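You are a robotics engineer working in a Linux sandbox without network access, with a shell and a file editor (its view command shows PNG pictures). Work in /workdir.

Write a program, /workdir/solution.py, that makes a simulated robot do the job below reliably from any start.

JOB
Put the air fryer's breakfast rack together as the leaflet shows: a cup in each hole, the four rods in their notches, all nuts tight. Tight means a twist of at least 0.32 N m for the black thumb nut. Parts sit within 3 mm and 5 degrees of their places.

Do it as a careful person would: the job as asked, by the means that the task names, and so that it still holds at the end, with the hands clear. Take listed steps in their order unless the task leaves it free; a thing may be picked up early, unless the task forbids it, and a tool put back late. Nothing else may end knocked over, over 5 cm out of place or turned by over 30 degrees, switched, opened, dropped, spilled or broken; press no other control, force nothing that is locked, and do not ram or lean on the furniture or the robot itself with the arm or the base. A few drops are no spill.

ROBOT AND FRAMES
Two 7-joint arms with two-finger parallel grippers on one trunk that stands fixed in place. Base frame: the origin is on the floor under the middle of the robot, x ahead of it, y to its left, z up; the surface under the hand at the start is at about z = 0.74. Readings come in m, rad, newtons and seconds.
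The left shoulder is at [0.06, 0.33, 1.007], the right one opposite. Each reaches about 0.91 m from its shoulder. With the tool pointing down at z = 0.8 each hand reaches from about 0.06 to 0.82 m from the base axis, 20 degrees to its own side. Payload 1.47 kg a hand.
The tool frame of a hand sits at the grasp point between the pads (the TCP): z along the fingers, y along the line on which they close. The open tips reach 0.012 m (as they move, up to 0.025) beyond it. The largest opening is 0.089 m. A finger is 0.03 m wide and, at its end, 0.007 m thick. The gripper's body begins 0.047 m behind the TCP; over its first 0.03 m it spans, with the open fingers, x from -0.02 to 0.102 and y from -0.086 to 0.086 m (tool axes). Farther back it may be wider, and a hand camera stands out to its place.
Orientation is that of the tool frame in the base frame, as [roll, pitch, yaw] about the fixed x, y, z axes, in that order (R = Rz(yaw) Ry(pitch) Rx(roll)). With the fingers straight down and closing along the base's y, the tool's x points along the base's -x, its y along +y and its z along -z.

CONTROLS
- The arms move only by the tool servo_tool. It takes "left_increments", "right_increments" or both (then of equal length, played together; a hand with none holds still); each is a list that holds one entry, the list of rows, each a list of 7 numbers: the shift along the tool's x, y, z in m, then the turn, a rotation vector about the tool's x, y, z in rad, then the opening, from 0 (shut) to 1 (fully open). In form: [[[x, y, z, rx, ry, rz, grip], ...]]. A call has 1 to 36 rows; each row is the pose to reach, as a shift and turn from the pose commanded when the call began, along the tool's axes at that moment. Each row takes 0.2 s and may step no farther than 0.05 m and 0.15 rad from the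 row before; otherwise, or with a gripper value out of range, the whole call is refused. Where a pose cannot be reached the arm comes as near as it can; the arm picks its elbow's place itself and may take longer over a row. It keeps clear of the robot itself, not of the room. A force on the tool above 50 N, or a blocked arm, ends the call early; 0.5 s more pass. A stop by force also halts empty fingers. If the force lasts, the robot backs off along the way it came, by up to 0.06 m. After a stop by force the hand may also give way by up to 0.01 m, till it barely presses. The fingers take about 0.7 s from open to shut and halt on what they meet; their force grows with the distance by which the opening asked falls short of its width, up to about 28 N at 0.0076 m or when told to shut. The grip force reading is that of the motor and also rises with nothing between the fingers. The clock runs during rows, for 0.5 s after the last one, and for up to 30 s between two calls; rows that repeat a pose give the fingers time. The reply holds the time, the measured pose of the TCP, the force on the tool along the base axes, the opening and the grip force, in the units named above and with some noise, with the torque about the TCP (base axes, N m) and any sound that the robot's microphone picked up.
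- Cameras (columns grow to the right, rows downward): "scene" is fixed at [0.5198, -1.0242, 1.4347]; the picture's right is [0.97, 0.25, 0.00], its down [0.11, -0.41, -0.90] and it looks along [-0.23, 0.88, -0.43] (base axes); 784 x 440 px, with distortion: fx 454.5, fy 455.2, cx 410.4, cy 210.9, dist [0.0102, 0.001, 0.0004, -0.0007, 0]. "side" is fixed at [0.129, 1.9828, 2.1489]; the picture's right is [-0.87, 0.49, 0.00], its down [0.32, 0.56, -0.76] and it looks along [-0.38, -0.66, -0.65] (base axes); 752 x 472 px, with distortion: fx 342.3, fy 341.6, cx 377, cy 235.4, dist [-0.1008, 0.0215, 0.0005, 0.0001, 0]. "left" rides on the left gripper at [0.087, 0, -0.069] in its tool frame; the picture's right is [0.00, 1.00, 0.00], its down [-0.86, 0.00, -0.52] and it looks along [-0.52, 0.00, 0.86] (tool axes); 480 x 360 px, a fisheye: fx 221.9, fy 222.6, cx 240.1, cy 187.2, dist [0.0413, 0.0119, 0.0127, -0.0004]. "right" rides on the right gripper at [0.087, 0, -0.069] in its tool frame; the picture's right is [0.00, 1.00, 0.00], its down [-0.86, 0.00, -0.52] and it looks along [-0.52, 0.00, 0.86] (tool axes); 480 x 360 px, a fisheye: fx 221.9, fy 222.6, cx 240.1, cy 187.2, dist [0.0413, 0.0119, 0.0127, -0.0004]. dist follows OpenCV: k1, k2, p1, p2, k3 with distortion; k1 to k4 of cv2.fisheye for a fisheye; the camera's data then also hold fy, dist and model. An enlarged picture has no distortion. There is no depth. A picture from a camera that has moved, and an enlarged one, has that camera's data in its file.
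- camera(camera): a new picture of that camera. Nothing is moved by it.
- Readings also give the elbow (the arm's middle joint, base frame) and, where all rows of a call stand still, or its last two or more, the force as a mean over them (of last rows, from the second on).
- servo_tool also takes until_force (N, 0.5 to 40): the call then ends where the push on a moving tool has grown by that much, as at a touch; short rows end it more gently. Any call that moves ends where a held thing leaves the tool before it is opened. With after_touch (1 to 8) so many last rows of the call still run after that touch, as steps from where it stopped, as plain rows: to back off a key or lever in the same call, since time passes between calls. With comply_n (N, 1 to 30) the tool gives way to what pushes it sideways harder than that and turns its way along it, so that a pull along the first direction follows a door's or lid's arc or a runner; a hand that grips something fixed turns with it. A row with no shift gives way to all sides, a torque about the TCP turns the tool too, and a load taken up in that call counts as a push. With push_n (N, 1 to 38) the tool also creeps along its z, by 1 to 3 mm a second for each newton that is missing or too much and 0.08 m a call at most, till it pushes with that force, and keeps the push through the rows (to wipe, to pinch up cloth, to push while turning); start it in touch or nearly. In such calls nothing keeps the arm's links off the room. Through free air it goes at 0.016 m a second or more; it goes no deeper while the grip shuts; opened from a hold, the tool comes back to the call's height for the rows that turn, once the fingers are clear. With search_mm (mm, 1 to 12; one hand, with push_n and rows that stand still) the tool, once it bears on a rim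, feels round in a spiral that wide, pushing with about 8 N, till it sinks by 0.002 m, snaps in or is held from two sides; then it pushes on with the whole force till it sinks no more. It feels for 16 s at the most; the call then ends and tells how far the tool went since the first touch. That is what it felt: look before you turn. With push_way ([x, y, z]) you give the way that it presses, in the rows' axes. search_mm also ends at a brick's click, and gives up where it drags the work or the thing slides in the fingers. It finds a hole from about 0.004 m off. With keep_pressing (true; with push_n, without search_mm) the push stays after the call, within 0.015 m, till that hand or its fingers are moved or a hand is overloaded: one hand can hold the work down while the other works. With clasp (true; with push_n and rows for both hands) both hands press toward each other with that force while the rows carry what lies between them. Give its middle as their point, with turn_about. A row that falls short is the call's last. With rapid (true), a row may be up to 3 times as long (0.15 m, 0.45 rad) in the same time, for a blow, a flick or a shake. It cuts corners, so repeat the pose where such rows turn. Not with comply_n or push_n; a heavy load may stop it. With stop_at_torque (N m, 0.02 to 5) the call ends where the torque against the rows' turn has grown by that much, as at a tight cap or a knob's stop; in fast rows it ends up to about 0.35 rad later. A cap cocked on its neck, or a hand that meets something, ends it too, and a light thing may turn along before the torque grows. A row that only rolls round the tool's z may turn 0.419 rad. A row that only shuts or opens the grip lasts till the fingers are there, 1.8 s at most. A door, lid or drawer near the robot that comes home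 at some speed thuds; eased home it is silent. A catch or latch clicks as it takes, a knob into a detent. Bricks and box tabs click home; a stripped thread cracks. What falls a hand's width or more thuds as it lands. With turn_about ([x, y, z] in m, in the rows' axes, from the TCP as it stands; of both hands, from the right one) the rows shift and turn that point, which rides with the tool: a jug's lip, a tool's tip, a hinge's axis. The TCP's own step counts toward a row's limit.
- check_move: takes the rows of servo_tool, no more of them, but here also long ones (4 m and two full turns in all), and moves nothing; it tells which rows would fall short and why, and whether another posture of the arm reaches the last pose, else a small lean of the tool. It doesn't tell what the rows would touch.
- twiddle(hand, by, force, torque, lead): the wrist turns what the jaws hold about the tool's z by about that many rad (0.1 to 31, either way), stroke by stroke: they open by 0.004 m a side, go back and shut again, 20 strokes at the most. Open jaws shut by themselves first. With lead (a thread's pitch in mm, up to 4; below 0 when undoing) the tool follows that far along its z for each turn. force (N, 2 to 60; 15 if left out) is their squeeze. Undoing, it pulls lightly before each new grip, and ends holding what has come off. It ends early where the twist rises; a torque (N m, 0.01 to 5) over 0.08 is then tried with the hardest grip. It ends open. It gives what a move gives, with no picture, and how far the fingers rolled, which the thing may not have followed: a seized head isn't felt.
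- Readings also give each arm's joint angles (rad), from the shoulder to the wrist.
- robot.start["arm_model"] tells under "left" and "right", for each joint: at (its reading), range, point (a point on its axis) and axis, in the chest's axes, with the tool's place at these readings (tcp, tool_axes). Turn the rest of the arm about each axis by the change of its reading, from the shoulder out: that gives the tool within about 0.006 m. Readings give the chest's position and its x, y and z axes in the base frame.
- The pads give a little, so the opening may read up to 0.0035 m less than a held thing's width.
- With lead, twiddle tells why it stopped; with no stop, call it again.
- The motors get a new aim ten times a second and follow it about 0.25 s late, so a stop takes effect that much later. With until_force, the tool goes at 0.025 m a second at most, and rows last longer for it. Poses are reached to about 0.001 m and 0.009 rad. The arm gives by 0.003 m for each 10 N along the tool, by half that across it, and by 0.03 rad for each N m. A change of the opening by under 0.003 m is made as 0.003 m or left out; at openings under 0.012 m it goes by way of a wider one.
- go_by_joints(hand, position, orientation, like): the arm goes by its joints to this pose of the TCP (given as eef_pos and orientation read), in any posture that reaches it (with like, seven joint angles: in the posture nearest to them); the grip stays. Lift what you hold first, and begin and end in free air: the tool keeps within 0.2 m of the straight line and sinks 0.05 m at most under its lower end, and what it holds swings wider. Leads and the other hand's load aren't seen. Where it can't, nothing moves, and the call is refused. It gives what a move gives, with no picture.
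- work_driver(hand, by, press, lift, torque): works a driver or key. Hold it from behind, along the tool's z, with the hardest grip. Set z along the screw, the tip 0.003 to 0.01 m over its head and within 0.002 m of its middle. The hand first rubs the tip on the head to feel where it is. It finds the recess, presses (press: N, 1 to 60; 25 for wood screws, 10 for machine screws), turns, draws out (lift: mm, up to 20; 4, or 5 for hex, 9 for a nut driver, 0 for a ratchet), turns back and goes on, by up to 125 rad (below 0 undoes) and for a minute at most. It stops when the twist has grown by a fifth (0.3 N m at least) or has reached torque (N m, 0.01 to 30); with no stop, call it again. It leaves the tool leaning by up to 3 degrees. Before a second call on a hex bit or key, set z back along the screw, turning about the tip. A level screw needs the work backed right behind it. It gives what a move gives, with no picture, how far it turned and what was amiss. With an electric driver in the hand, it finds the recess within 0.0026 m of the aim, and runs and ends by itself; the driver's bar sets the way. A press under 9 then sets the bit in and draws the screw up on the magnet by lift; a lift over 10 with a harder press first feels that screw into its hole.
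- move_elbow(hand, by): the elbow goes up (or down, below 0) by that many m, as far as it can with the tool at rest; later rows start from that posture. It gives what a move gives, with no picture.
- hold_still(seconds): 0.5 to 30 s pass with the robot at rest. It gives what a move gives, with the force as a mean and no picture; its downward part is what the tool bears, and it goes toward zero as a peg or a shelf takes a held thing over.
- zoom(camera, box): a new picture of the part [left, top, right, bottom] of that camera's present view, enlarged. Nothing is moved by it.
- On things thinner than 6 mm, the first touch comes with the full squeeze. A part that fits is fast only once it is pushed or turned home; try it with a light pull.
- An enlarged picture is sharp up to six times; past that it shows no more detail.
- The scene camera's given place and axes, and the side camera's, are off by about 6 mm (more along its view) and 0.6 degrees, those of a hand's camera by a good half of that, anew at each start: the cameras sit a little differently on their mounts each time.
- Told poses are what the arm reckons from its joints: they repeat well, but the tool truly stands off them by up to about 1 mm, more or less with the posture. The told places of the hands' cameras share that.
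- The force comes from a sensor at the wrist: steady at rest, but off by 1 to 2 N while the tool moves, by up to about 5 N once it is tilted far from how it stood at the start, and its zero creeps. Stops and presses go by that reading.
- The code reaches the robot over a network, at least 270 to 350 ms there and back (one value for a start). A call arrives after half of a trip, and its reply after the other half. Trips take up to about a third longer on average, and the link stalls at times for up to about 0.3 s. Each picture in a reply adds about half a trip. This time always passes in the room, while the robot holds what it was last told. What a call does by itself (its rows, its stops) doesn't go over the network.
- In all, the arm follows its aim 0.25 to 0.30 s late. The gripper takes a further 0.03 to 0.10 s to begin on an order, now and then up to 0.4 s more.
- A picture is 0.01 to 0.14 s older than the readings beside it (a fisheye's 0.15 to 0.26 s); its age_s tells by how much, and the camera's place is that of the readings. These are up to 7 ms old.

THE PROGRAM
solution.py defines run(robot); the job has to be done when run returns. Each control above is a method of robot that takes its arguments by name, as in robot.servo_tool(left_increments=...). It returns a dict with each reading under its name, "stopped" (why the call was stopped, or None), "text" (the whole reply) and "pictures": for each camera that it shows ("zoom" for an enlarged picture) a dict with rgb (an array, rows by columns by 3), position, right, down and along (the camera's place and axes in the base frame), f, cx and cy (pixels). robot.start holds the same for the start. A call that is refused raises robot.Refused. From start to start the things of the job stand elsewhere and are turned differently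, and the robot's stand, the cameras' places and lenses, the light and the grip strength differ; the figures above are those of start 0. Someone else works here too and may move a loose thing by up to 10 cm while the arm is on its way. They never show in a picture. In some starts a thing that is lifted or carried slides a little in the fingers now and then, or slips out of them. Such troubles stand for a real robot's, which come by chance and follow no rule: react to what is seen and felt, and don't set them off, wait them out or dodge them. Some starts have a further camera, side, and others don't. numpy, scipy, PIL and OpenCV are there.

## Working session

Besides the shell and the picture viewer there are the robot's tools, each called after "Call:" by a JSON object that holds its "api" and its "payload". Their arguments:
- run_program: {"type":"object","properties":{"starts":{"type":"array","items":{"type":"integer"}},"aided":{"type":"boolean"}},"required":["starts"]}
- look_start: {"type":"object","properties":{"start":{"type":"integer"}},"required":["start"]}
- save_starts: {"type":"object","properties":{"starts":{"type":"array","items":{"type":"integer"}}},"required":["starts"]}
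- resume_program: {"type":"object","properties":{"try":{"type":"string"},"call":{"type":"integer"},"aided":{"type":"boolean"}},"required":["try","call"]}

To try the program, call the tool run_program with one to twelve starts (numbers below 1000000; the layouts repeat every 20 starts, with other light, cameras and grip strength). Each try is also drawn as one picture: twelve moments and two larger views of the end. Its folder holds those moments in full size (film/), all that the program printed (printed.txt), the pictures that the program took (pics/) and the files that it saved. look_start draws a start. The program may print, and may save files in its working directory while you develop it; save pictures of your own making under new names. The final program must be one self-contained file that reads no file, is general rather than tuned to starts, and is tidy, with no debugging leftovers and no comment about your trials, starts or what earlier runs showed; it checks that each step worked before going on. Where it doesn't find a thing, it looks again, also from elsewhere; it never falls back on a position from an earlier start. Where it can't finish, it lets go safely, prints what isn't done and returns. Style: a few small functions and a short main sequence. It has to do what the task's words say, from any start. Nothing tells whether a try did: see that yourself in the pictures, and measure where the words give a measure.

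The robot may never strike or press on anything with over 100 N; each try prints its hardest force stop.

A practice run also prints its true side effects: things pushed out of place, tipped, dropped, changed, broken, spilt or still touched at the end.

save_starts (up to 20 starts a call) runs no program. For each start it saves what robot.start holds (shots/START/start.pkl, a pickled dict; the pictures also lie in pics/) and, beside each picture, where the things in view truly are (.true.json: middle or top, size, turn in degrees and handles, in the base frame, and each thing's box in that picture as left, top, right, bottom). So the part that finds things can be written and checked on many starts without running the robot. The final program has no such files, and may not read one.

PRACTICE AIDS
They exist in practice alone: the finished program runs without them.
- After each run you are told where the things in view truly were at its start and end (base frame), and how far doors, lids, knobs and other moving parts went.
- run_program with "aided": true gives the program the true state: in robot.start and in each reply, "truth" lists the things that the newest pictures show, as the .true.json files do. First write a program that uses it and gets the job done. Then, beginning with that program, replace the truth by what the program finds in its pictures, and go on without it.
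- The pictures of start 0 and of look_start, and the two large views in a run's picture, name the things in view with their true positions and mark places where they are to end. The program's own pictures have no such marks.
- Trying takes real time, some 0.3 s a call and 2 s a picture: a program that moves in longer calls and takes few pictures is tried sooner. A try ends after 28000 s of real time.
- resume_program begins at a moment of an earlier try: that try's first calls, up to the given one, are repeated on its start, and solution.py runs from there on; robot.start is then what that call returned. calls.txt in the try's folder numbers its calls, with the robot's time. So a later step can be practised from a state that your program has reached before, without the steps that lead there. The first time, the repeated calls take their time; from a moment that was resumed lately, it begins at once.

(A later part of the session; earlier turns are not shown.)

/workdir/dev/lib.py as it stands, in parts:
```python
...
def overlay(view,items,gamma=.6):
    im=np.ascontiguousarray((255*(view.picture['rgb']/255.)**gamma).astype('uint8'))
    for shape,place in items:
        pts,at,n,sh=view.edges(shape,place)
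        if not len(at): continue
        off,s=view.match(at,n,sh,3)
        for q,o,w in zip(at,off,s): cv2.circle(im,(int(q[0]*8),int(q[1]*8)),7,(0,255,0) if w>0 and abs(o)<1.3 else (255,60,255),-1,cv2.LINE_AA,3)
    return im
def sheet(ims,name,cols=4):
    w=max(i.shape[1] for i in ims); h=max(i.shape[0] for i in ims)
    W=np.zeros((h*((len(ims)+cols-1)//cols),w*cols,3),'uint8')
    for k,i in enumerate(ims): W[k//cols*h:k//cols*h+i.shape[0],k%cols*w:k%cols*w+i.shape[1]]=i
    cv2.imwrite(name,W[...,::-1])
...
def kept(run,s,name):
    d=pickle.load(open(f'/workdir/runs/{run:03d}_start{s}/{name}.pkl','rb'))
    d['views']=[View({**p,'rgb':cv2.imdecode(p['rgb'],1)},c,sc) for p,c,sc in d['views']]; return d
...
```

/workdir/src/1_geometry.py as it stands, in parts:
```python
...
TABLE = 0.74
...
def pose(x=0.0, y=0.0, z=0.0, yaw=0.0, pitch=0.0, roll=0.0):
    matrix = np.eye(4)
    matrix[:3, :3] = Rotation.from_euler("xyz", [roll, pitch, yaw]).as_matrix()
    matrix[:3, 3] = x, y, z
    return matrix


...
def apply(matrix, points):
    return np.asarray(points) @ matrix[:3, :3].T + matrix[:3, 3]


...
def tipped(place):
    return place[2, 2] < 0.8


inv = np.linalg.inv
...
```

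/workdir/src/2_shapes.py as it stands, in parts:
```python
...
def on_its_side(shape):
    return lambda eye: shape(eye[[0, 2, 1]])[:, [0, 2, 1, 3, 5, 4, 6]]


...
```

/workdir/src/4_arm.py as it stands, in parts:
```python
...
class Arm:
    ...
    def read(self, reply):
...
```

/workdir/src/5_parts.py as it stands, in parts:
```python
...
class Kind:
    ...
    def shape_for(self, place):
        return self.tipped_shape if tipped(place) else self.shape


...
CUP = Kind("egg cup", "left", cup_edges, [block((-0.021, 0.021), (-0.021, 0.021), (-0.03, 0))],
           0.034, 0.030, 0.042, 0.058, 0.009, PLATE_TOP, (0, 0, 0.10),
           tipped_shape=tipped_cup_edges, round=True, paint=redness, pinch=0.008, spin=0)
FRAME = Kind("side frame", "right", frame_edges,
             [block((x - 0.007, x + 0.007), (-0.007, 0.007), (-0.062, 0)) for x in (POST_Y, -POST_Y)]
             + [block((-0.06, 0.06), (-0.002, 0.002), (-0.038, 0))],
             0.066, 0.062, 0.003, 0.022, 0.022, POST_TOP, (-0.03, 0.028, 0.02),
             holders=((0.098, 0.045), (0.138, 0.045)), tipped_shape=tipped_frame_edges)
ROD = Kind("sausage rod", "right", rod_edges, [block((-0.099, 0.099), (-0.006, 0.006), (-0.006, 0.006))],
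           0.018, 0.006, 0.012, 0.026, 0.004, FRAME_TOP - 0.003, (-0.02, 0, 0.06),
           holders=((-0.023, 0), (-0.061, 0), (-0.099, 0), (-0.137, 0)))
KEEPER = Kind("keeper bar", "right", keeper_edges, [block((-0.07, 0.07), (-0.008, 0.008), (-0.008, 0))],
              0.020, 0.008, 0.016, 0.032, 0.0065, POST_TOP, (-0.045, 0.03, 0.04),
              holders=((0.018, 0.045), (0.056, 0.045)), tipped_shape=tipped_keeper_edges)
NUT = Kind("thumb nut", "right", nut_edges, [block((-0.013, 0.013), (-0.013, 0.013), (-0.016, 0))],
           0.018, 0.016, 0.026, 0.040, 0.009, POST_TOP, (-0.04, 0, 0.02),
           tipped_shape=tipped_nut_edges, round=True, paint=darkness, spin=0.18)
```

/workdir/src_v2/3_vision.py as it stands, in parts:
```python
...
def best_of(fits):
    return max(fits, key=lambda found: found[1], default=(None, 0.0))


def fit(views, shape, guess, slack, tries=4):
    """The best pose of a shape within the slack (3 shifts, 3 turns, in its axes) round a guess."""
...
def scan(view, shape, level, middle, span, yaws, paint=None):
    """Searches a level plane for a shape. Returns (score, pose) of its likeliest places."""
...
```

View /tmp/s1.png

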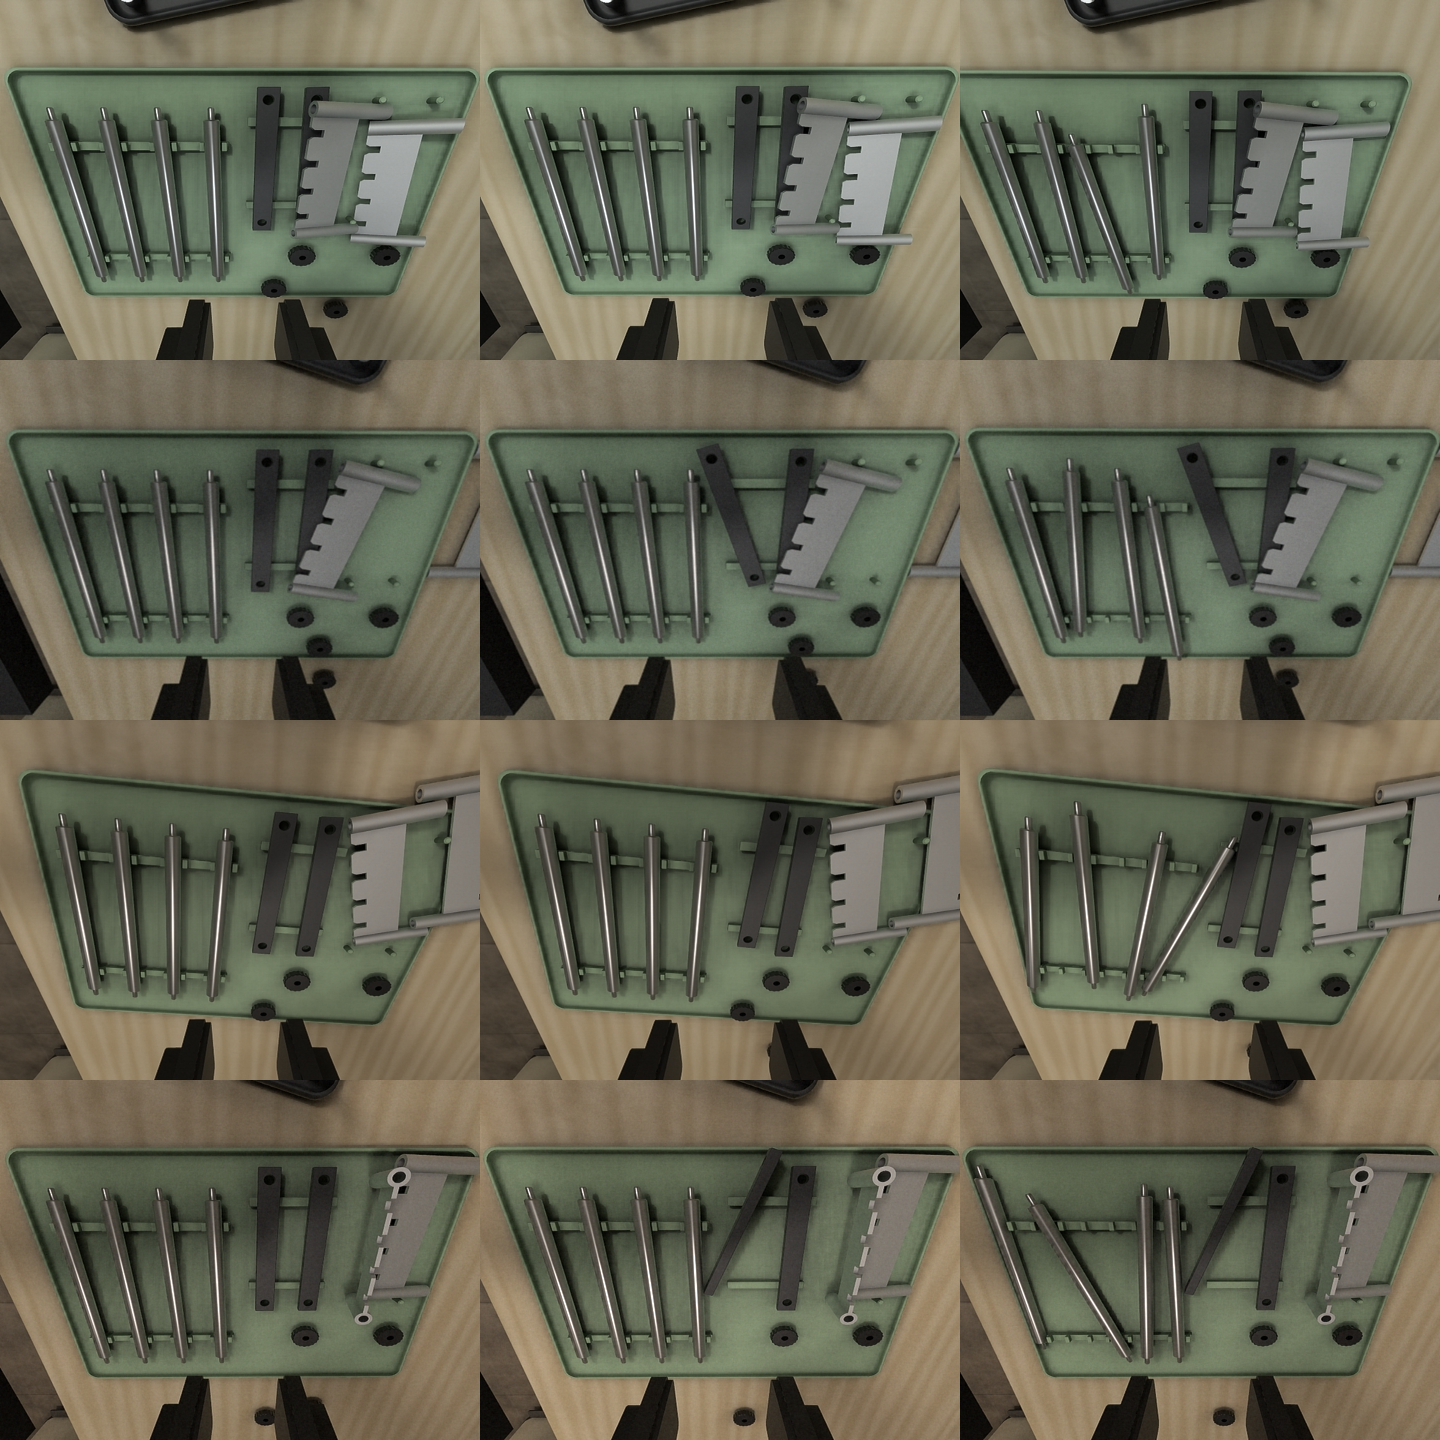

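```bash
cd /workdir; cat > /tmp/a2.py <<'E'
exec(open('/workdir/dev/lib.py').read())
exec(open('/workdir/src/5_parts.py').read())
YAWS=np.radians(np.arange(0,180,2))
S=[28,29,30,31,33,34,36,38]
def search(view,kind,middle,rack,n=8):
    found=[]
    ways = [(nut_outline if kind is NUT else kind.shape, kind.level, [0] if kind.round else YAWS, 0)]
    if kind.tipped_shape and not kind.round:
        ways.append((on_its_side(kind.tipped_shape), 0.016, np.r_[YAWS, YAWS + np.pi], -np.pi / 2))
    slack = (0.004, 0.003, 0.004, 0, 0, 0) if kind.round else (0.004, 0.003, 0.008, 0.1, 0.05, 0.03)
    for shape, level, yaws, roll in ways:
        for score, place in scan(view, shape, level, middle, 0.24, yaws, kind.paint)[:n]:
            if (abs(apply(inv(rack), place[:3, 3])[:2]) > (0.11, 0.08)).any():
                place, share = fit([view], shape, place, slack, 2)
                found.append((score * share, place @ pose(roll=roll),score,share))
    found.sort(key=lambda hit: -hit[0])
    return found
kind={'frame':FRAME,'bar':KEEPER,'rod':ROD}[sys.argv[1]]
for s in S:
  for i in range(3):
    d=kept(36,s,sys.argv[1]+str(i))
    T=[t for t in d['truth'] if t['name']==kind.name]
    out=f'{s}.{i} '
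    for v in d['views']:
        t0=time.time(); F=search(v,kind,d['middle'],d['rack'])
        for t in T:
            r=[(k,f) for k,f in enumerate(F) if np.linalg.norm(apply(f[1],(0,0,-kind.below/2*(kind is not ROD)))[:2]-t['centre'][:2])<.012]
            out+=(f"t{t['tilt']}:#{r[0][0]}{'T'*int(tipped(r[0][1][1]))} {r[0][1][2]:.2f}/{r[0][1][3]:.2f}" if r else f"t{t['tilt']}:-").ljust(19)
        fa=[f for f in F if all(np.linalg.norm(apply(f[1],(0,0,-kind.below/2*(kind is not ROD)))[:2]-t['centre'][:2])>.03 for t in T)]
        out+=f"F {fa[0][2]:.2f}/{fa[0][3]:.2f} || " if fa else 'F none || '
    print(out,'%.1fs'%(time.time()-t0),flush=True)
E
(python3 /tmp/a2.py frame > /tmp/o_frame & python3 /tmp/a2.py bar > /tmp/o_bar; wait; python3 /tmp/a2.py rod > /tmp/o_rod); cat /tmp/o_frame /tmp/o_bar; cut -c1-200 /tmp/o_rod
```

```text
28.0 t108:#0T 0.64/0.67 t70:#1T 0.54/0.61  F 0.42/0.57 || t108:#0T 0.68/0.92 t70:#1T 0.58/0.53  F 0.46/0.47 ||  2.9s
28.1 t108:#0T 0.63/0.76 t70:#3T 0.54/0.64  F 0.61/0.68 || t108:#0T 0.69/0.71 t70:#1T 0.58/0.70  F 0.42/0.58 ||  2.8s
28.2 t108:#0T 0.58/0.80 t70:#1T 0.63/0.68  F 0.58/0.54 || t108:-             t70:#0T 0.56/0.82  F 0.61/0.43 ||  2.9s
29.0 t90:#1T 0.45/0.74  t82:#0T 0.62/0.80  F 0.49/0.46 || t90:-              t82:#0T 0.68/0.76  F 0.50/0.45 ||  2.8s
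29.1 t90:#2T 0.50/0.76  t82:#1T 0.60/0.71  F 0.62/0.74 || t90:#1T 0.60/0.81  t82:#0T 0.66/0.82  F 0.52/0.48 ||  2.8s
29.2 t90:-              t82:#0T 0.55/0.84  F 0.53/0.53 || t90:-              t82:#0T 0.48/0.77  F 0.58/0.40 ||  2.7s
30.0 t91:#1T 0.54/0.88  t90:#0T 0.64/0.87  F 0.52/0.44 || t91:#13T 0.39/0.31 t90:#0T 0.65/0.91  F 0.52/0.53 ||  2.8s
30.1 t91:#1T 0.60/0.80  t90:#0T 0.59/0.86  F 0.60/0.69 || t91:#0T 0.66/0.87  t90:#1T 0.61/0.84  F 0.54/0.45 ||  2.7s
30.2 t91:-              t90:#0T 0.69/0.83  F 0.47/0.54 || t91:-              t90:-              F 0.55/0.49 ||  2.5s
31.0 t77:#1T 0.42/0.66  t8:#0 0.72/0.94    F 0.49/0.49 || t77:#4T 0.47/0.43  t8:#0 0.74/0.91    F 0.48/0.44 ||  2.9s
31.1 t77:#1T 0.54/0.79  t8:#0 0.72/0.78    F 0.62/0.61 || t77:#1T 0.61/0.80  t8:#0 0.74/0.92    F 0.51/0.45 ||  2.9s
31.2 t77:-              t8:#0 0.63/0.88    F 0.52/0.58 || t77:-              t8:-               F 0.49/0.51 ||  2.9s
33.0 t65:#11T 0.36/0.45 t9:#0 0.75/0.89    F 0.52/0.45 || t65:-              t9:#0 0.80/0.81    F 0.49/0.47 ||  3.1s
33.1 t65:-              t9:#0 0.68/0.72    F 0.59/0.65 || t65:#6T 0.41/0.49  t9:#0 0.75/0.91    F 0.53/0.45 ||  2.9s
33.2 t65:-              t9:#0 0.70/0.88    F 0.45/0.60 || t65:-              t9:-               F 0.57/0.44 ||  2.9s
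34.0 t93:-              t82:#0T 0.54/0.71  F 0.51/0.47 || t93:-              t82:#0T 0.59/0.94  F 0.49/0.47 ||  3.0s
34.1 t93:-              t82:#1T 0.55/0.63  F 0.62/0.59 || t93:-              t82:#0T 0.60/0.83  F 0.42/0.60 ||  2.8s
34.2 t93:-              t82:#0T 0.58/0.70  F 0.57/0.57 || t93:-              t82:-              F 0.48/0.61 ||  2.6s
36.0 t90:#1T 0.41/0.79  t0:#0 0.66/0.91    F 0.53/0.46 || t90:-              t0:#0 0.68/0.93    F 0.49/0.48 ||  3.1s
36.1 t90:#1T 0.50/0.76  t0:#0 0.51/0.83    F 0.51/0.58 || t90:#0T 0.59/0.85  t0:#1 0.54/0.92    F 0.52/0.51 ||  2.8s
36.2 t90:-              t0:#0 0.60/0.70    F 0.48/0.57 || t90:-              t0:-               F 0.59/0.43 ||  2.8s
38.0 t0:#1 0.56/0.57    t0:#0 0.63/0.88    F 0.51/0.45 || t0:-               t0:#0 0.69/0.91    F 0.42/0.59 ||  2.8s
38.1 t0:#0 0.61/0.79    t0:-               F 0.61/0.64 || t0:#0 0.65/0.92    t0:-               F 0.42/0.55 ||  2.7s
38.2 t0:#3 0.52/0.47    t0:#0 0.61/0.78    F 0.48/0.52 || t0:-               t0:-               F 0.61/0.45 ||  2.7s
28.0 t0:#8 0.48/0.62    t0:#2 0.66/0.78    F 0.61/0.91 || t0:#9 0.50/0.53    t0:#0 0.71/0.97    F 0.62/0.86 ||  2.2s
28.1 t0:-               t0:#0 0.67/0.83    F 0.59/0.91 || t0:-               t0:#0 0.73/0.93    F 0.65/0.77 ||  2.1s
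28.2 t0:#10 0.50/0.53   t0:#2 0.60/0.79    F 0.63/0.87 || t0:-               t0:#4 0.50/1.00    F 0.69/0.89 ||  2.2s
29.0 t0:#8 0.49/0.64    t0:#0 0.54/0.80    F 0.59/0.65 || t0:#9 0.51/0.56    t0:#0 0.61/0.88    F 0.62/0.83 ||  2.2s
29.1 t0:-               t0:#0 0.58/0.89    F 0.54/0.88 || t0:-               t0:#2 0.68/0.76    F 0.61/0.87 ||  2.0s
29.2 t0:#9 0.46/0.49    t0:#3 0.46/0.73    F 0.56/0.79 || t0:-               t0:-               F 0.66/0.88 ||  2.1s
30.0 t0:#7 0.70/0.68    t0:#4 0.65/0.78    F 0.58/0.96 || t0:#0 0.68/0.90    t0:#2 0.62/0.83    F 0.60/0.88 ||  2.2s
30.1 t0:#3 0.57/0.64    t0:#2 0.55/0.73    F 0.60/0.95 || t0:#3 0.58/0.78    t0:#0 0.63/0.90    F 0.62/0.82 ||  2.0s
30.2 t0:#0 0.77/0.99    t0:#9 0.54/0.60    F 0.66/0.96 || t0:#0 0.58/1.00    t0:#3 0.47/0.99    F 0.60/0.82 ||  2.1s
31.0 t0:#0 0.72/0.89    t88:-              F 0.58/0.86 || t0:#0 0.72/0.72    t88:-              F 0.62/0.82 ||  2.0s
31.1 t0:#5 0.54/0.68    t88:-              F 0.59/0.94 || t0:#0 0.64/0.89    t88:-              F 0.63/0.86 ||  1.8s
31.2 t0:#0 0.65/1.00    t88:-              F 0.61/0.87 || t0:#2 0.53/1.00    t88:-              F 0.66/0.92 ||  1.9s
33.0 t0:#0 0.70/0.84    t0:#2 0.60/0.89    F 0.57/0.95 || t0:#3 0.70/0.70    t0:#4 0.58/0.77    F 0.63/0.82 ||  2.0s
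33.1 t0:#5 0.51/0.78    t0:#6 0.53/0.72    F 0.57/0.96 || t0:#5 0.59/0.79    t0:#6 0.57/0.78    F 0.62/0.88 ||  2.1s
33.2 t0:#0 0.72/0.92    t0:#2 0.63/0.63    F 0.57/0.88 || t0:#1 0.53/1.00    t0:#2 0.53/0.99    F 0.67/0.88 ||  2.2s
34.0 t0:#2 0.60/0.82    t31:#4 0.62/0.72   F 0.60/0.96 || t0:#0 0.65/0.92    t31:#5 0.63/0.54   F 0.65/0.79 ||  2.1s
34.1 t0:#4 0.55/0.68    t31:#9 0.48/0.62   F 0.57/0.91 || t0:#1 0.65/0.82    t31:#8 0.51/0.65   F 0.65/0.86 ||  2.2s
34.2 t0:#2 0.49/0.96    t31:-              F 0.62/0.88 || t0:-               t31:-              F 0.67/0.87 ||  2.3s
36.0 t0:#3 0.68/0.73    t0:#1 0.61/0.84    F 0.60/0.94 || t0:#1 0.66/0.87    t0:#0 0.65/0.94    F 0.64/0.82 ||  2.2s
36.1 t0:#7 0.54/0.77    t0:#3 0.60/0.79    F 0.58/0.96 || t0:#8 0.56/0.86    t0:#0 0.68/0.91    F 0.65/0.83 ||  2.2s
36.2 t0:#0 0.78/0.94    t0:-               F 0.64/0.93 || t0:#1 0.55/1.00    t0:-               F 0.68/0.88 ||  2.1s
38.0 t5:#1 0.66/0.77    t0:#3 0.61/0.75    F 0.60/0.91 || t5:#0 0.66/0.88    t0:#2 0.65/0.82    F 0.63/0.87 ||  2.2s
38.1 t5:#7 0.55/0.64    t0:#2 0.59/0.72    F 0.59/0.90 || t5:#6 0.58/0.73    t0:#0 0.66/0.89    F 0.63/0.83 ||  2.3s
38.2 t5:#4 0.52/0.69    t0:#2 0.73/0.61    F 0.58/0.88 || t5:-               t0:#1 0.56/1.00    F 0.66/0.85 ||  2.1s
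28.0 t90:#3 0.63/0.60   t90:#1 0.59/0.66   t90:#2 0.63/0.61   t90:#0 0.67/0.84   F 0.51/0.45 || t90:#2 0.70/0.63   t90:#3 0.68/0.56   t90:#1 0.70/0.66   t90:#0 0.71/0.90   F 0.51/0.37 ||  0.9s
28.1 t90:#0 0.61/0.77   t90:#1 0.61/0.70   t90:#3 0.62/0.67   t90:-              F 0.50/0.57 || t90:#1 0.68/0.63   t90:#2 0.66/0.54   t90:#0 0.71/0.62   t90:#6 0.59/0.38   F none ||  1.0s
28.2 t90:#0 0.64/0.77   t90:#2 0.61/0.75   t90:#1 0.66/0.71   t90:#3 0.68/0.62   F 0.50/0.34 || t90:#3 0.66/0.47   t90:#2 0.64/0.88   t90:#0 0.71/0.83   t90:#1 0.71/0.82   F 0.45/0.49 ||  1.0s
29.0 t87:#1 0.54/0.61   t90:#3 0.53/0.60   t90:#5 0.52/0.51   t90:#2 0.58/0.55   F 0.53/0.47 || t87:#2 0.67/0.65   t90:#3 0.65/0.51   t90:#1 0.64/0.83   t90:#0 0.69/0.87   F 0.53/0.55 ||  0.9s
29.1 t87:#0 0.57/0.62   t90:#4 0.54/0.56   t90:-              t90:-              F 0.56/0.59 || t87:#2 0.67/0.56   t90:#0 0.68/0.58   t90:#4 0.62/0.57   t90:#1 0.66/0.58   F 0.50/0.44 ||  0.9s
29.2 t87:#2 0.56/0.66   t90:#1 0.57/0.68   t90:#3 0.54/0.59   t90:#0 0.59/0.75   F 0.46/0.42 || t87:#3 0.60/0.59   t90:#2 0.65/0.61   t90:#1 0.62/0.67   t90:#0 0.69/0.74   F 0.47/0.53 ||  0.9s
30.0 t90:#1 0.54/0.66   t90:#0 0.57/0.78   t90:#3 0.59/0.55   t91:#4 0.59/0.54   F 0.58/0.60 || t90:#1 0.58/0.67   t90:#3 0.58/0.49   t90:#0 0.67/0.86   t91:#2 0.60/0.59   F 0.52/0.34 ||  0.9s
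30.1 t90:#1 0.53/0.80   t90:#4 0.53/0.67   t90:#0 0.63/0.80   t91:-              F 0.57/0.63 || t90:#5 0.49/0.62   t90:#1 0.60/0.82   t90:#0 0.68/0.84   t91:#2 0.64/0.62   F 0.56/0.61 ||  0.8s
30.2 t90:#2 0.61/0.58   t90:#0 0.62/0.76   t90:#5 0.50/0.47   t91:-              F 0.50/0.62 || t90:#0 0.63/0.70   t90:#1 0.63/0.65   t90:#4 0.48/0.41   t91:-              F 0.48/0.31 ||  0.9s
31.0 t90:#2 0.58/0.61   t87:#1 0.58/0.65   t90:#3 0.60/0.58   t90:#0 0.63/0.65   F 0.54/0.45 || t90:#1 0.65/0.68   t87:#2 0.65/0.60   t90:#0 0.66/0.84   t90:#3 0.69/0.54   F 0.62/0.43 ||  0.9s
31.1 t90:#3 0.56/0.60   t87:#2 0.55/0.62   t90:#0 0.60/0.70   t90:-              F 0.56/0.58 || t90:#2 0.67/0.51   t87:#1 0.65/0.55   t90:#0 0.67/0.82   t90:-              F 0.61/0.47 ||  0.9s
31.2 t90:#0 0.60/0.78   t87:#1 0.56/0.68   t90:#2 0.50/0.69   t90:-              F 0.49/0.44 || t90:#1 0.65/0.61   t87:#2 0.60/0.65   t90:#0 0.59/0.66   t90:-              F 0.46/0.57 ||  0.9s
33.0 t95:#3 0.53/0.63   t90:-              t89:#4 0.55/0.48   t96:#1 0.51/0.68   F 0.50/0.68 || t95:#0 0.60/0.76   t90:#4 0.62/0.48   t89:#2 0.59/0.57   t96:#1 0.54/0.73   F 0.55/0.56 ||  0.9s
33.1 t95:#0 0.51/0.68   t90:-              t89:#1 0.50/0.67   t96:-              F 0.49/0.59 || t95:#1 0.56/0.68   t90:#0 0.61/0.75   t89:#2 0.60/0.59   t96:-              F 0.56/0.49 ||  0.9s
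33.2 t95:#1 0.56/0.65   t90:-              t89:#0 0.58/0.65   t96:#2 0.53/0.64   F 0.48/0.50 || t95:#0 0.58/0.88   t90:-              t89:#2 0.64/0.55   t96:#1 0.61/0.65   F 0.48/0.62 ||  0.8s
34.0 t90:#0 0.62/0.63   t90:#1 0.67/0.58   t90:#1 0.67/0.58   t93:#2 0.57/0.66   F 0.56/0.54 || t90:#0 0.64/0.77   t90:#1 0.72/0.51   t90:-              t93:#2 0.59/0.61   F 0.55/0.46 ||  0.9s
34.1 t90:#1 0.58/0.57   t90:-              t90:#0 0.64/0.59   t93:#3 0.53/0.59   F 0.49/0.65 || t90:#1 0.68/0.84   t90:#0 0.74/0.79   t90:-              t93:#4 0.59/0.48   F 0.60/0.57 ||  0.8s
34.2 t90:#0 0.68/0.80   t90:-              t90:#1 0.68/0.65   t93:#2 0.60/0.69   F 0.52/0.64 || t90:#0 0.59/0.62   t90:#1 0.71/0.51   t90:#1 0.71/0.51   t93:-              F 0.49/0.48 ||  0.8s
36.0 t90:#0 0.66/0.80   t90:#3 0.65/0.60   t90:#4 0.64/0.57   t90:#1 0.56/0.72   F 0.58/0.50 || t90:#4 0.62/0.52   t90:#1 0.72/0.77   t90:#0 0.71/0.84   t90:#2 0.61/0.59   F 0.54/0.50 ||  0.9s
36.1 t90:#4 0.51/0.55   t90:#0 0.65/0.66   t90:#1 0.62/0.69   t90:#3 0.55/0.58   F 0.52/0.63 || t90:#4 0.56/0.54   t90:#1 0.70/0.82   t90:#0 0.72/0.87   t90:#2 0.59/0.84   F 0.55/0.61 ||  0.8s
36.2 t90:#0 0.69/0.84   t90:#3 0.58/0.58   t90:#1 0.67/0.64   t90:#2 0.66/0.61   F 0.51/0.26 || t90:#2 0.61/0.69   t90:#0 0.62/0.84   t90:#1 0.69/0.73   t90:#3 0.69/0.55   F 0.46/0.45 ||  0.9s
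38.0 t90:#1 0.63/0.62   t90:#3 0.62/0.57   t90:#3 0.62/0.57   t91:#0 0.58/0.80   F 0.53/0.68 || t90:#0 0.71/0.81   t90:#2 0.72/0.63   t90:#1 0.72/0.80   t91:#3 0.62/0.62   F 0.52/0.61 ||  0.9s
38.1 t90:#0 0.64/0.80   t90:-              t90:#1 0.65/0.64   t91:-              F 0.52/0.72 || t90:#0 0.71/0.87   t90:-              t90:#1 0.73/0.62   t91:#6 0.58/0.31   F 0.53/0.60 ||  0.8s
38.2 t90:#0 0.62/0.83   t90:#1 0.64/0.78   t90:#3 0.67/0.54   t91:#2 0.61/0.62   F 0.47/0.41 || t90:#4 0.61/0.40   t90:#0 0.71/0.78   t90:#1 0.71/0.59   t91:#2 0.69/0.58   F 0.55/0.47 ||  0.8s
```

```bash
cd /workdir; cat > /tmp/a1.py <<'E'
exec(open('/workdir/dev/lib.py').read())
ims=[]
for s in (33,34,36,38):
    for n in ('frame0','frame1','frame2'):
        d=kept(36,s,n)
        ims.append(d['views'][0].picture['rgb'])
    print(s,[(t['centre'],t['yaw'],t['tilt']) for t in d['truth'] if t['name']=='side frame'],d['tray'][:2,3])
sheet(ims,'/tmp/s1.png',3)
E
python3 /tmp/a1.py | cut -c1-330
```

```text
33 [([0.654, -0.171, 0.763], -89.0, 65), ([0.619, -0.16, 0.776], -90.0, 9)] [ 0.52 -0.2 ]
34 [([0.608, -0.143, 0.759], -87.0, 93), ([0.585, -0.124, 0.763], -106.0, 82)] [ 0.47 -0.15]
36 [([0.724, -0.202, 0.746], -93.0, 90), ([0.626, -0.177, 0.775], -93.0, 0)] [ 0.52 -0.2 ]
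38 [([0.562, -0.144, 0.775], -97.0, 0), ([0.535, -0.175, 0.775], -101.0, 0)] [ 0.42 -0.21]
```

View /tmp/s1.png

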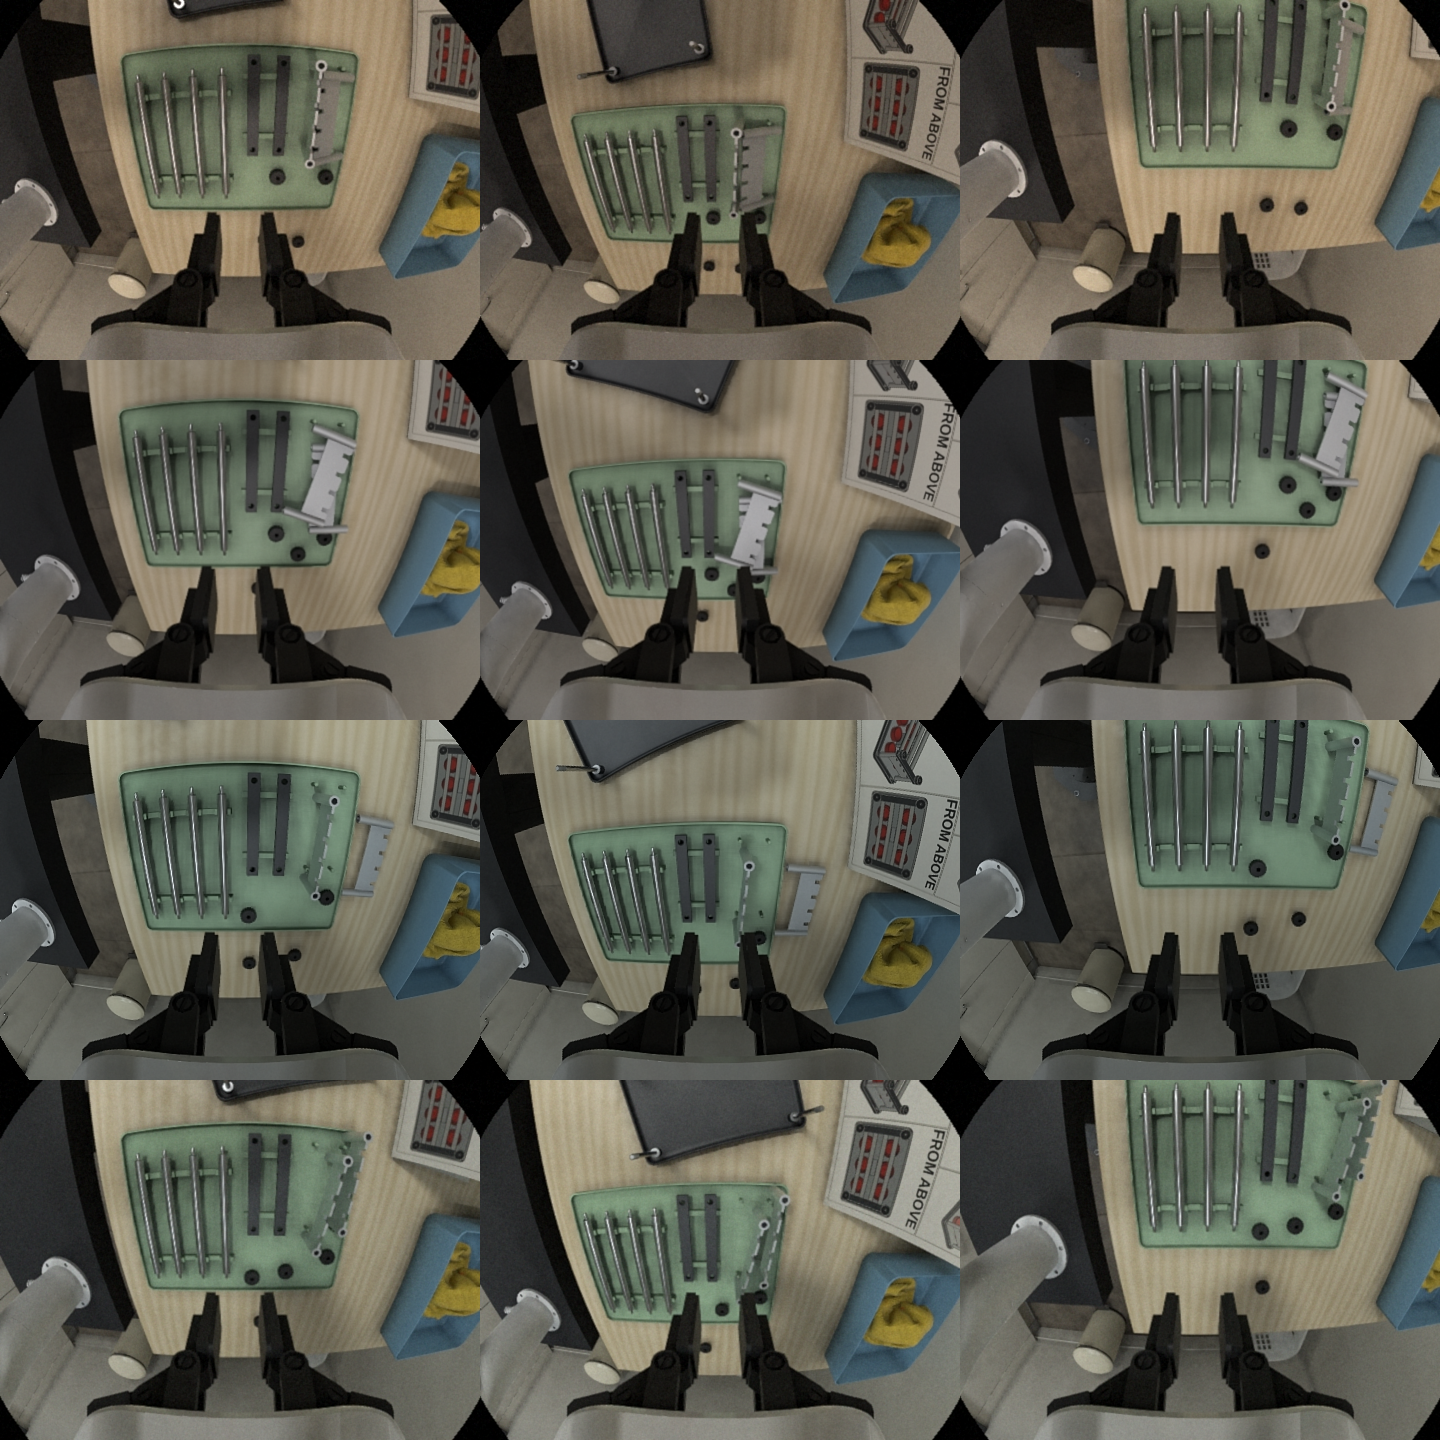

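```bash
cd /workdir; cat > /tmp/a3.py <<'E'
exec(open('/workdir/dev/lib.py').read())
exec(open('/workdir/src/5_parts.py').read())
import os
S=[28,29,30,31,33,34,36,38]
kind={'nut':NUT,'cup':CUP}[sys.argv[1]]
ims=[]
for s in S:
  for i in range(6):
    if not os.path.exists(f'/workdir/runs/036_start{s}/{sys.argv[1]}{i}.pkl'): continue
    d=kept(36,s,sys.argv[1]+str(i)); V=d['views']; place=d['place']
    p0,q0=fit(V[:1],kind.shape,place,(0.005, 0.004, 0.004, 0, 0, kind.spin))
    slack = (0.4 * kind.below, 0.4 * kind.below, 0.4 * kind.below, 0.25, 0.2, 0)
    guesses=[place]+[place @ pose(0, 0, -0.4 * kind.below, yaw, tilt) @ pose(z=0.4 * kind.below)
                    for tilt in (0.8, 1.5) for yaw in np.arange(12) * np.pi / 6]
    seen, _ = best_of(fit(V[1:], kind.shape_for(guess), guess, slack, 2) for guess in guesses)
    seen, share = fit(V[1:], kind.shape_for(guesses[-1]), seen, np.array(slack) / 3)
    print(s,i,'inspect %.2f z %.1f'%(q0,(p0[2,3]-TABLE)*1e3),'examine %.2f tilt %.0f z %.1f'%(share,np.degrees(np.arccos(seen[2,2])),(apply(seen,(0,0,-kind.below/2))[2]-TABLE)*1e3),flush=True)
    if q0<.85 or tipped(seen):
        row=[]
        for v in V[1:]:
            im=cv2.resize(overlay(v,[(kind.tipped_shape,seen)]),(240,240)); cv2.putText(im,f'{s}.{i} {q0:.2f} {share:.2f} t{np.degrees(np.arccos(seen[2,2])):.0f}',(3,14),0,.5,(255,255,0),1); ims.append(im)
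sheet(ims,f'/tmp/s_{sys.argv[1]}.png',6)
E
python3 /tmp/a3.py nut > /tmp/o1 & python3 /tmp/a3.py cup > /tmp/o2; wait; cat /tmp/o1; echo; cat /tmp/o2
```

```text
28 0 inspect 1.00 z 21.0 examine 0.73 tilt 3 z 11.7
28 1 inspect 1.00 z 16.4 examine 0.75 tilt 2 z 7.1
28 2 inspect 0.45 z 19.2 examine 0.61 tilt 51 z 15.8
28 3 inspect 0.49 z 17.1 examine 0.73 tilt 90 z 12.8
29 0 inspect 1.00 z 19.9 examine 0.72 tilt 2 z 11.3
29 1 inspect 0.43 z 17.7 examine 0.65 tilt 46 z 13.1
29 2 inspect 0.50 z 15.7 examine 0.64 tilt 89 z 13.8
30 0 inspect 0.76 z 15.8 examine 0.66 tilt 1 z 6.3
30 1 inspect 1.00 z 20.9 examine 0.62 tilt 29 z 11.9
30 2 inspect 0.37 z 16.5 examine 0.39 tilt 60 z 11.9
31 0 inspect 0.50 z 15.9 examine 0.65 tilt 50 z 14.0
31 1 inspect 0.44 z 19.6 examine 0.65 tilt 91 z 11.9
33 0 inspect 0.69 z 15.8 examine 0.66 tilt 1 z 6.2
33 1 inspect 0.99 z 20.7 examine 0.72 tilt 2 z 11.2
33 2 inspect 0.95 z 16.4 examine 0.70 tilt 2 z 7.4
34 0 inspect 0.97 z 20.4 examine 0.66 tilt 2 z 12.1
34 1 inspect 0.75 z 12.0 examine 0.66 tilt 0 z 2.5
34 2 inspect 0.48 z 15.3 examine 0.73 tilt 93 z 16.9
34 3 inspect 0.19 z 19.2 examine 0.24 tilt 99 z 13.4
36 0 inspect 0.98 z 20.9 examine 0.73 tilt 2 z 11.2
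36 1 inspect 0.81 z 11.8 examine 0.60 tilt 32 z 3.0
36 2 inspect 0.52 z 20.6 examine 0.72 tilt 50 z 14.3
36 3 inspect 0.53 z 15.6 examine 0.67 tilt 90 z 12.7
38 0 inspect 1.00 z 20.3 examine 0.73 tilt 2 z 11.5
38 1 inspect 0.55 z 19.0 examine 0.63 tilt 32 z 7.6
38 2 inspect 0.50 z 17.3 examine 0.72 tilt 49 z 14.4

28 0 inspect 0.95 z 33.0 examine 0.98 tilt 0 z 18.6
28 1 inspect 0.96 z 33.3 examine 0.97 tilt 0 z 18.6
28 2 inspect 0.95 z 32.8 examine 0.97 tilt 0 z 18.7
28 3 inspect 0.94 z 33.0 examine 0.98 tilt 0 z 18.1
28 4 inspect 0.97 z 32.9 examine 0.99 tilt 0 z 18.1
28 5 inspect 0.95 z 32.8 examine 0.98 tilt 0 z 18.0
29 0 inspect 0.95 z 33.6 examine 0.98 tilt 0 z 19.1
29 1 inspect 0.97 z 33.5 examine 0.98 tilt 0 z 19.3
29 2 inspect 0.98 z 33.6 examine 0.99 tilt 0 z 17.9
29 3 inspect 0.95 z 33.5 examine 0.99 tilt 0 z 18.6
29 4 inspect 0.95 z 33.6 examine 0.97 tilt 0 z 18.7
29 5 inspect 0.95 z 33.5 examine 0.98 tilt 0 z 18.6
30 0 inspect 0.97 z 33.6 examine 0.97 tilt 0 z 18.8
30 1 inspect 0.90 z 33.5 examine 0.97 tilt 0 z 18.4
30 2 inspect 0.94 z 33.8 examine 0.97 tilt 0 z 18.4
30 3 inspect 0.94 z 33.4 examine 0.99 tilt 0 z 18.7
31 0 inspect 0.92 z 33.7 examine 0.97 tilt 0 z 18.4
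31 1 inspect 0.97 z 33.6 examine 0.98 tilt 0 z 18.3
31 2 inspect 0.94 z 33.5 examine 0.97 tilt 0 z 18.2
31 3 inspect 0.97 z 33.4 examine 0.96 tilt 0 z 18.6
31 4 inspect 0.95 z 33.6 examine 0.97 tilt 0 z 18.0
33 0 inspect 0.95 z 33.6 examine 0.96 tilt 0 z 18.8
33 1 inspect 0.96 z 33.4 examine 0.98 tilt 0 z 18.6
33 2 inspect 0.94 z 34.0 examine 0.97 tilt 0 z 18.9
33 3 inspect 0.98 z 34.0 examine 0.99 tilt 0 z 18.9
33 4 inspect 0.98 z 33.9 examine 0.99 tilt 0 z 19.3
33 5 inspect 0.96 z 33.6 examine 0.98 tilt 0 z 18.6
34 0 inspect 0.93 z 33.7 examine 0.99 tilt 0 z 19.1
34 1 inspect 0.95 z 33.5 examine 0.98 tilt 0 z 19.1
34 2 inspect 0.96 z 33.7 examine 0.98 tilt 0 z 18.7
34 3 inspect 0.94 z 33.0 examine 0.77 tilt 1 z 19.8
34 4 inspect 0.96 z 33.2 examine 0.81 tilt 1 z 18.8
36 0 inspect 0.95 z 33.7 examine 0.96 tilt 0 z 18.6
36 1 inspect 0.97 z 33.6 examine 0.98 tilt 0 z 19.0
36 2 inspect 0.94 z 33.5 examine 0.97 tilt 0 z 18.9
36 3 inspect 0.92 z 33.9 examine 0.75 tilt 0 z 18.5
36 4 inspect 0.98 z 33.5 examine 0.97 tilt 0 z 18.8
38 0 inspect 0.92 z 33.5 examine 0.96 tilt 1 z 19.0
38 1 inspect 0.97 z 33.5 examine 0.99 tilt 0 z 18.6
38 2 inspect 0.97 z 33.7 examine 0.98 tilt 0 z 19.0
38 3 inspect 0.96 z 33.7 examine 0.94 tilt 0 z 18.7
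38 4 inspect 0.97 z 33.7 examine 0.99 tilt 0 z 18.6Traceback (most recent call last):
  File "/tmp/a3.py", line 22, in <module>
    sheet(ims,f'/tmp/s_{sys.argv[1]}.png',6)
    ~~~~~^^^^^^^^^^^^^^^^^^^^^^^^^^^^^^^^^^^
  File "<string>", line 13, in sheet
ValueError: max() iterable argument is empty
```

View /tmp/s_nut.png

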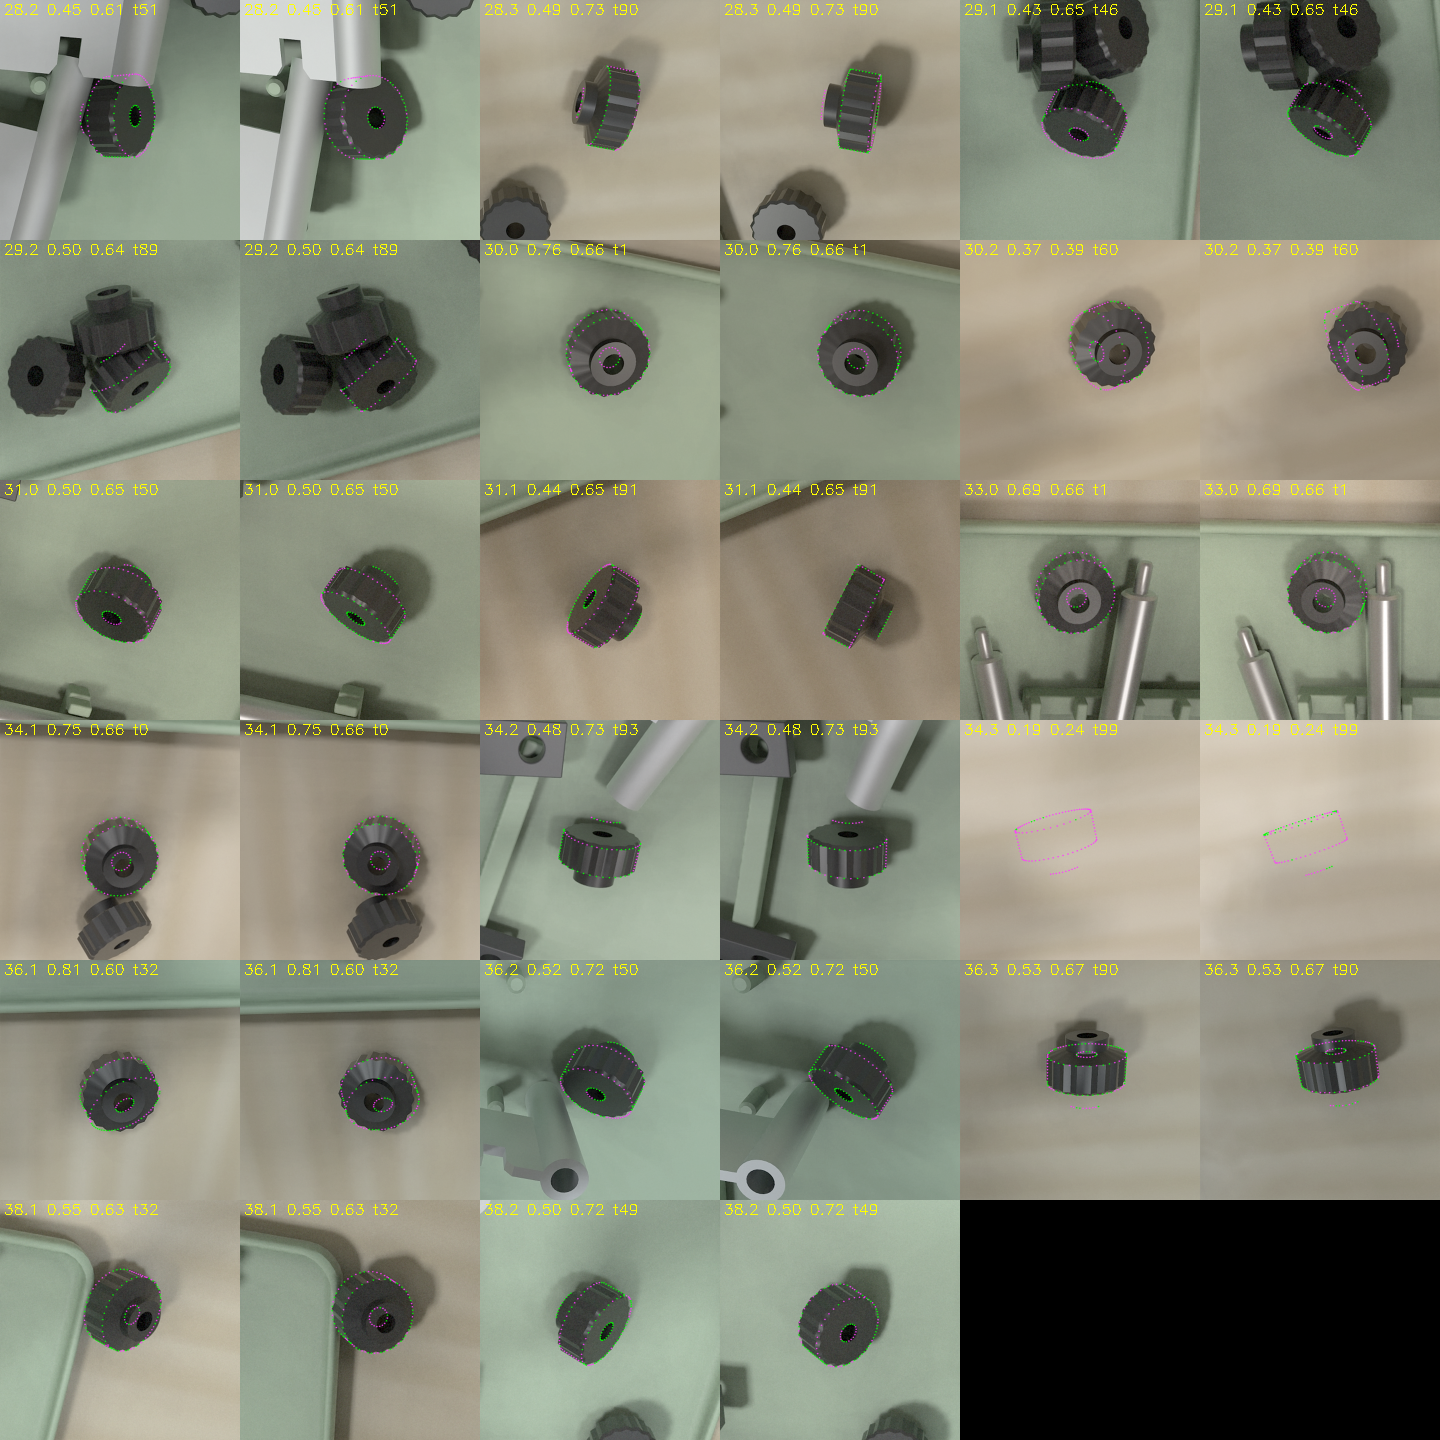

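```bash
cd /workdir; grep -il "left the tool" runs/0[0-3][0-9]_*/printed.txt runs/0*/log.txt 2>/dev/null | grep -v "03[2-6]_" | sed 's#/[a-z]*.txt##' | sort -u | while read d; do echo "== $d"; grep -h -i "left the tool" $d/printed.txt | cut -c1-200 | head -5; done; grep -h "left the tool" runs/031_*/calls.txt | head; head -5 runs/031_start47/calls.txt | cut -c1-200
```

```text
== runs/013_start6
[64 129s f39] STOP servo_tool stopped in row 4 (left hand): the held thing left the tool; the commanded pose is now the measured one
== runs/029_start29
step 14 call 479 Attempt 1: stopped in row 3 (right hand): the held thing left the tool; the commanded pose is now the measured one
== runs/029_start31
step 8 call 303 Attempt 1: stopped in row 3 (right hand): the held thing left the tool; the commanded pose is now the measured one
== runs/030_start32
step 1 call 99 Attempt 1: stopped in row 2 (left hand): the held thing left the tool; the commanded pose is now the measured one
step 1 call 114 Attempt 2: stopped in row 1 (left hand): the held thing left the tool; the commanded pose is now the measured one
step 3 call 196 Attempt 1: stopped in row 2 (left hand): the held thing left the tool; the commanded pose is now the measured one
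== runs/031_start47
Attempt 1: stopped in row 3 (left hand): the held thing left the tool; the commanded pose is now the measured one
Attempt 1: stopped in row 4 (right hand): the held thing left the tool; the commanded pose is now the measured one
== runs/031_start55
Attempt 1: stopped in row 2 (left hand): the held thing left the tool; the commanded pose is now the measured one
Attempt 2: stopped in row 2 (left hand): the held thing left the tool; the commanded pose is now the measured one
Attempt 1: stopped in row 2 (left hand): the held thing left the tool; the commanded pose is now the measured one
1 3.2 s go_by_joints
2 4.5 s servo_tool
3 7.3 s go_by_joints
4 8.6 s servo_tool
5 8.9 s camera
```

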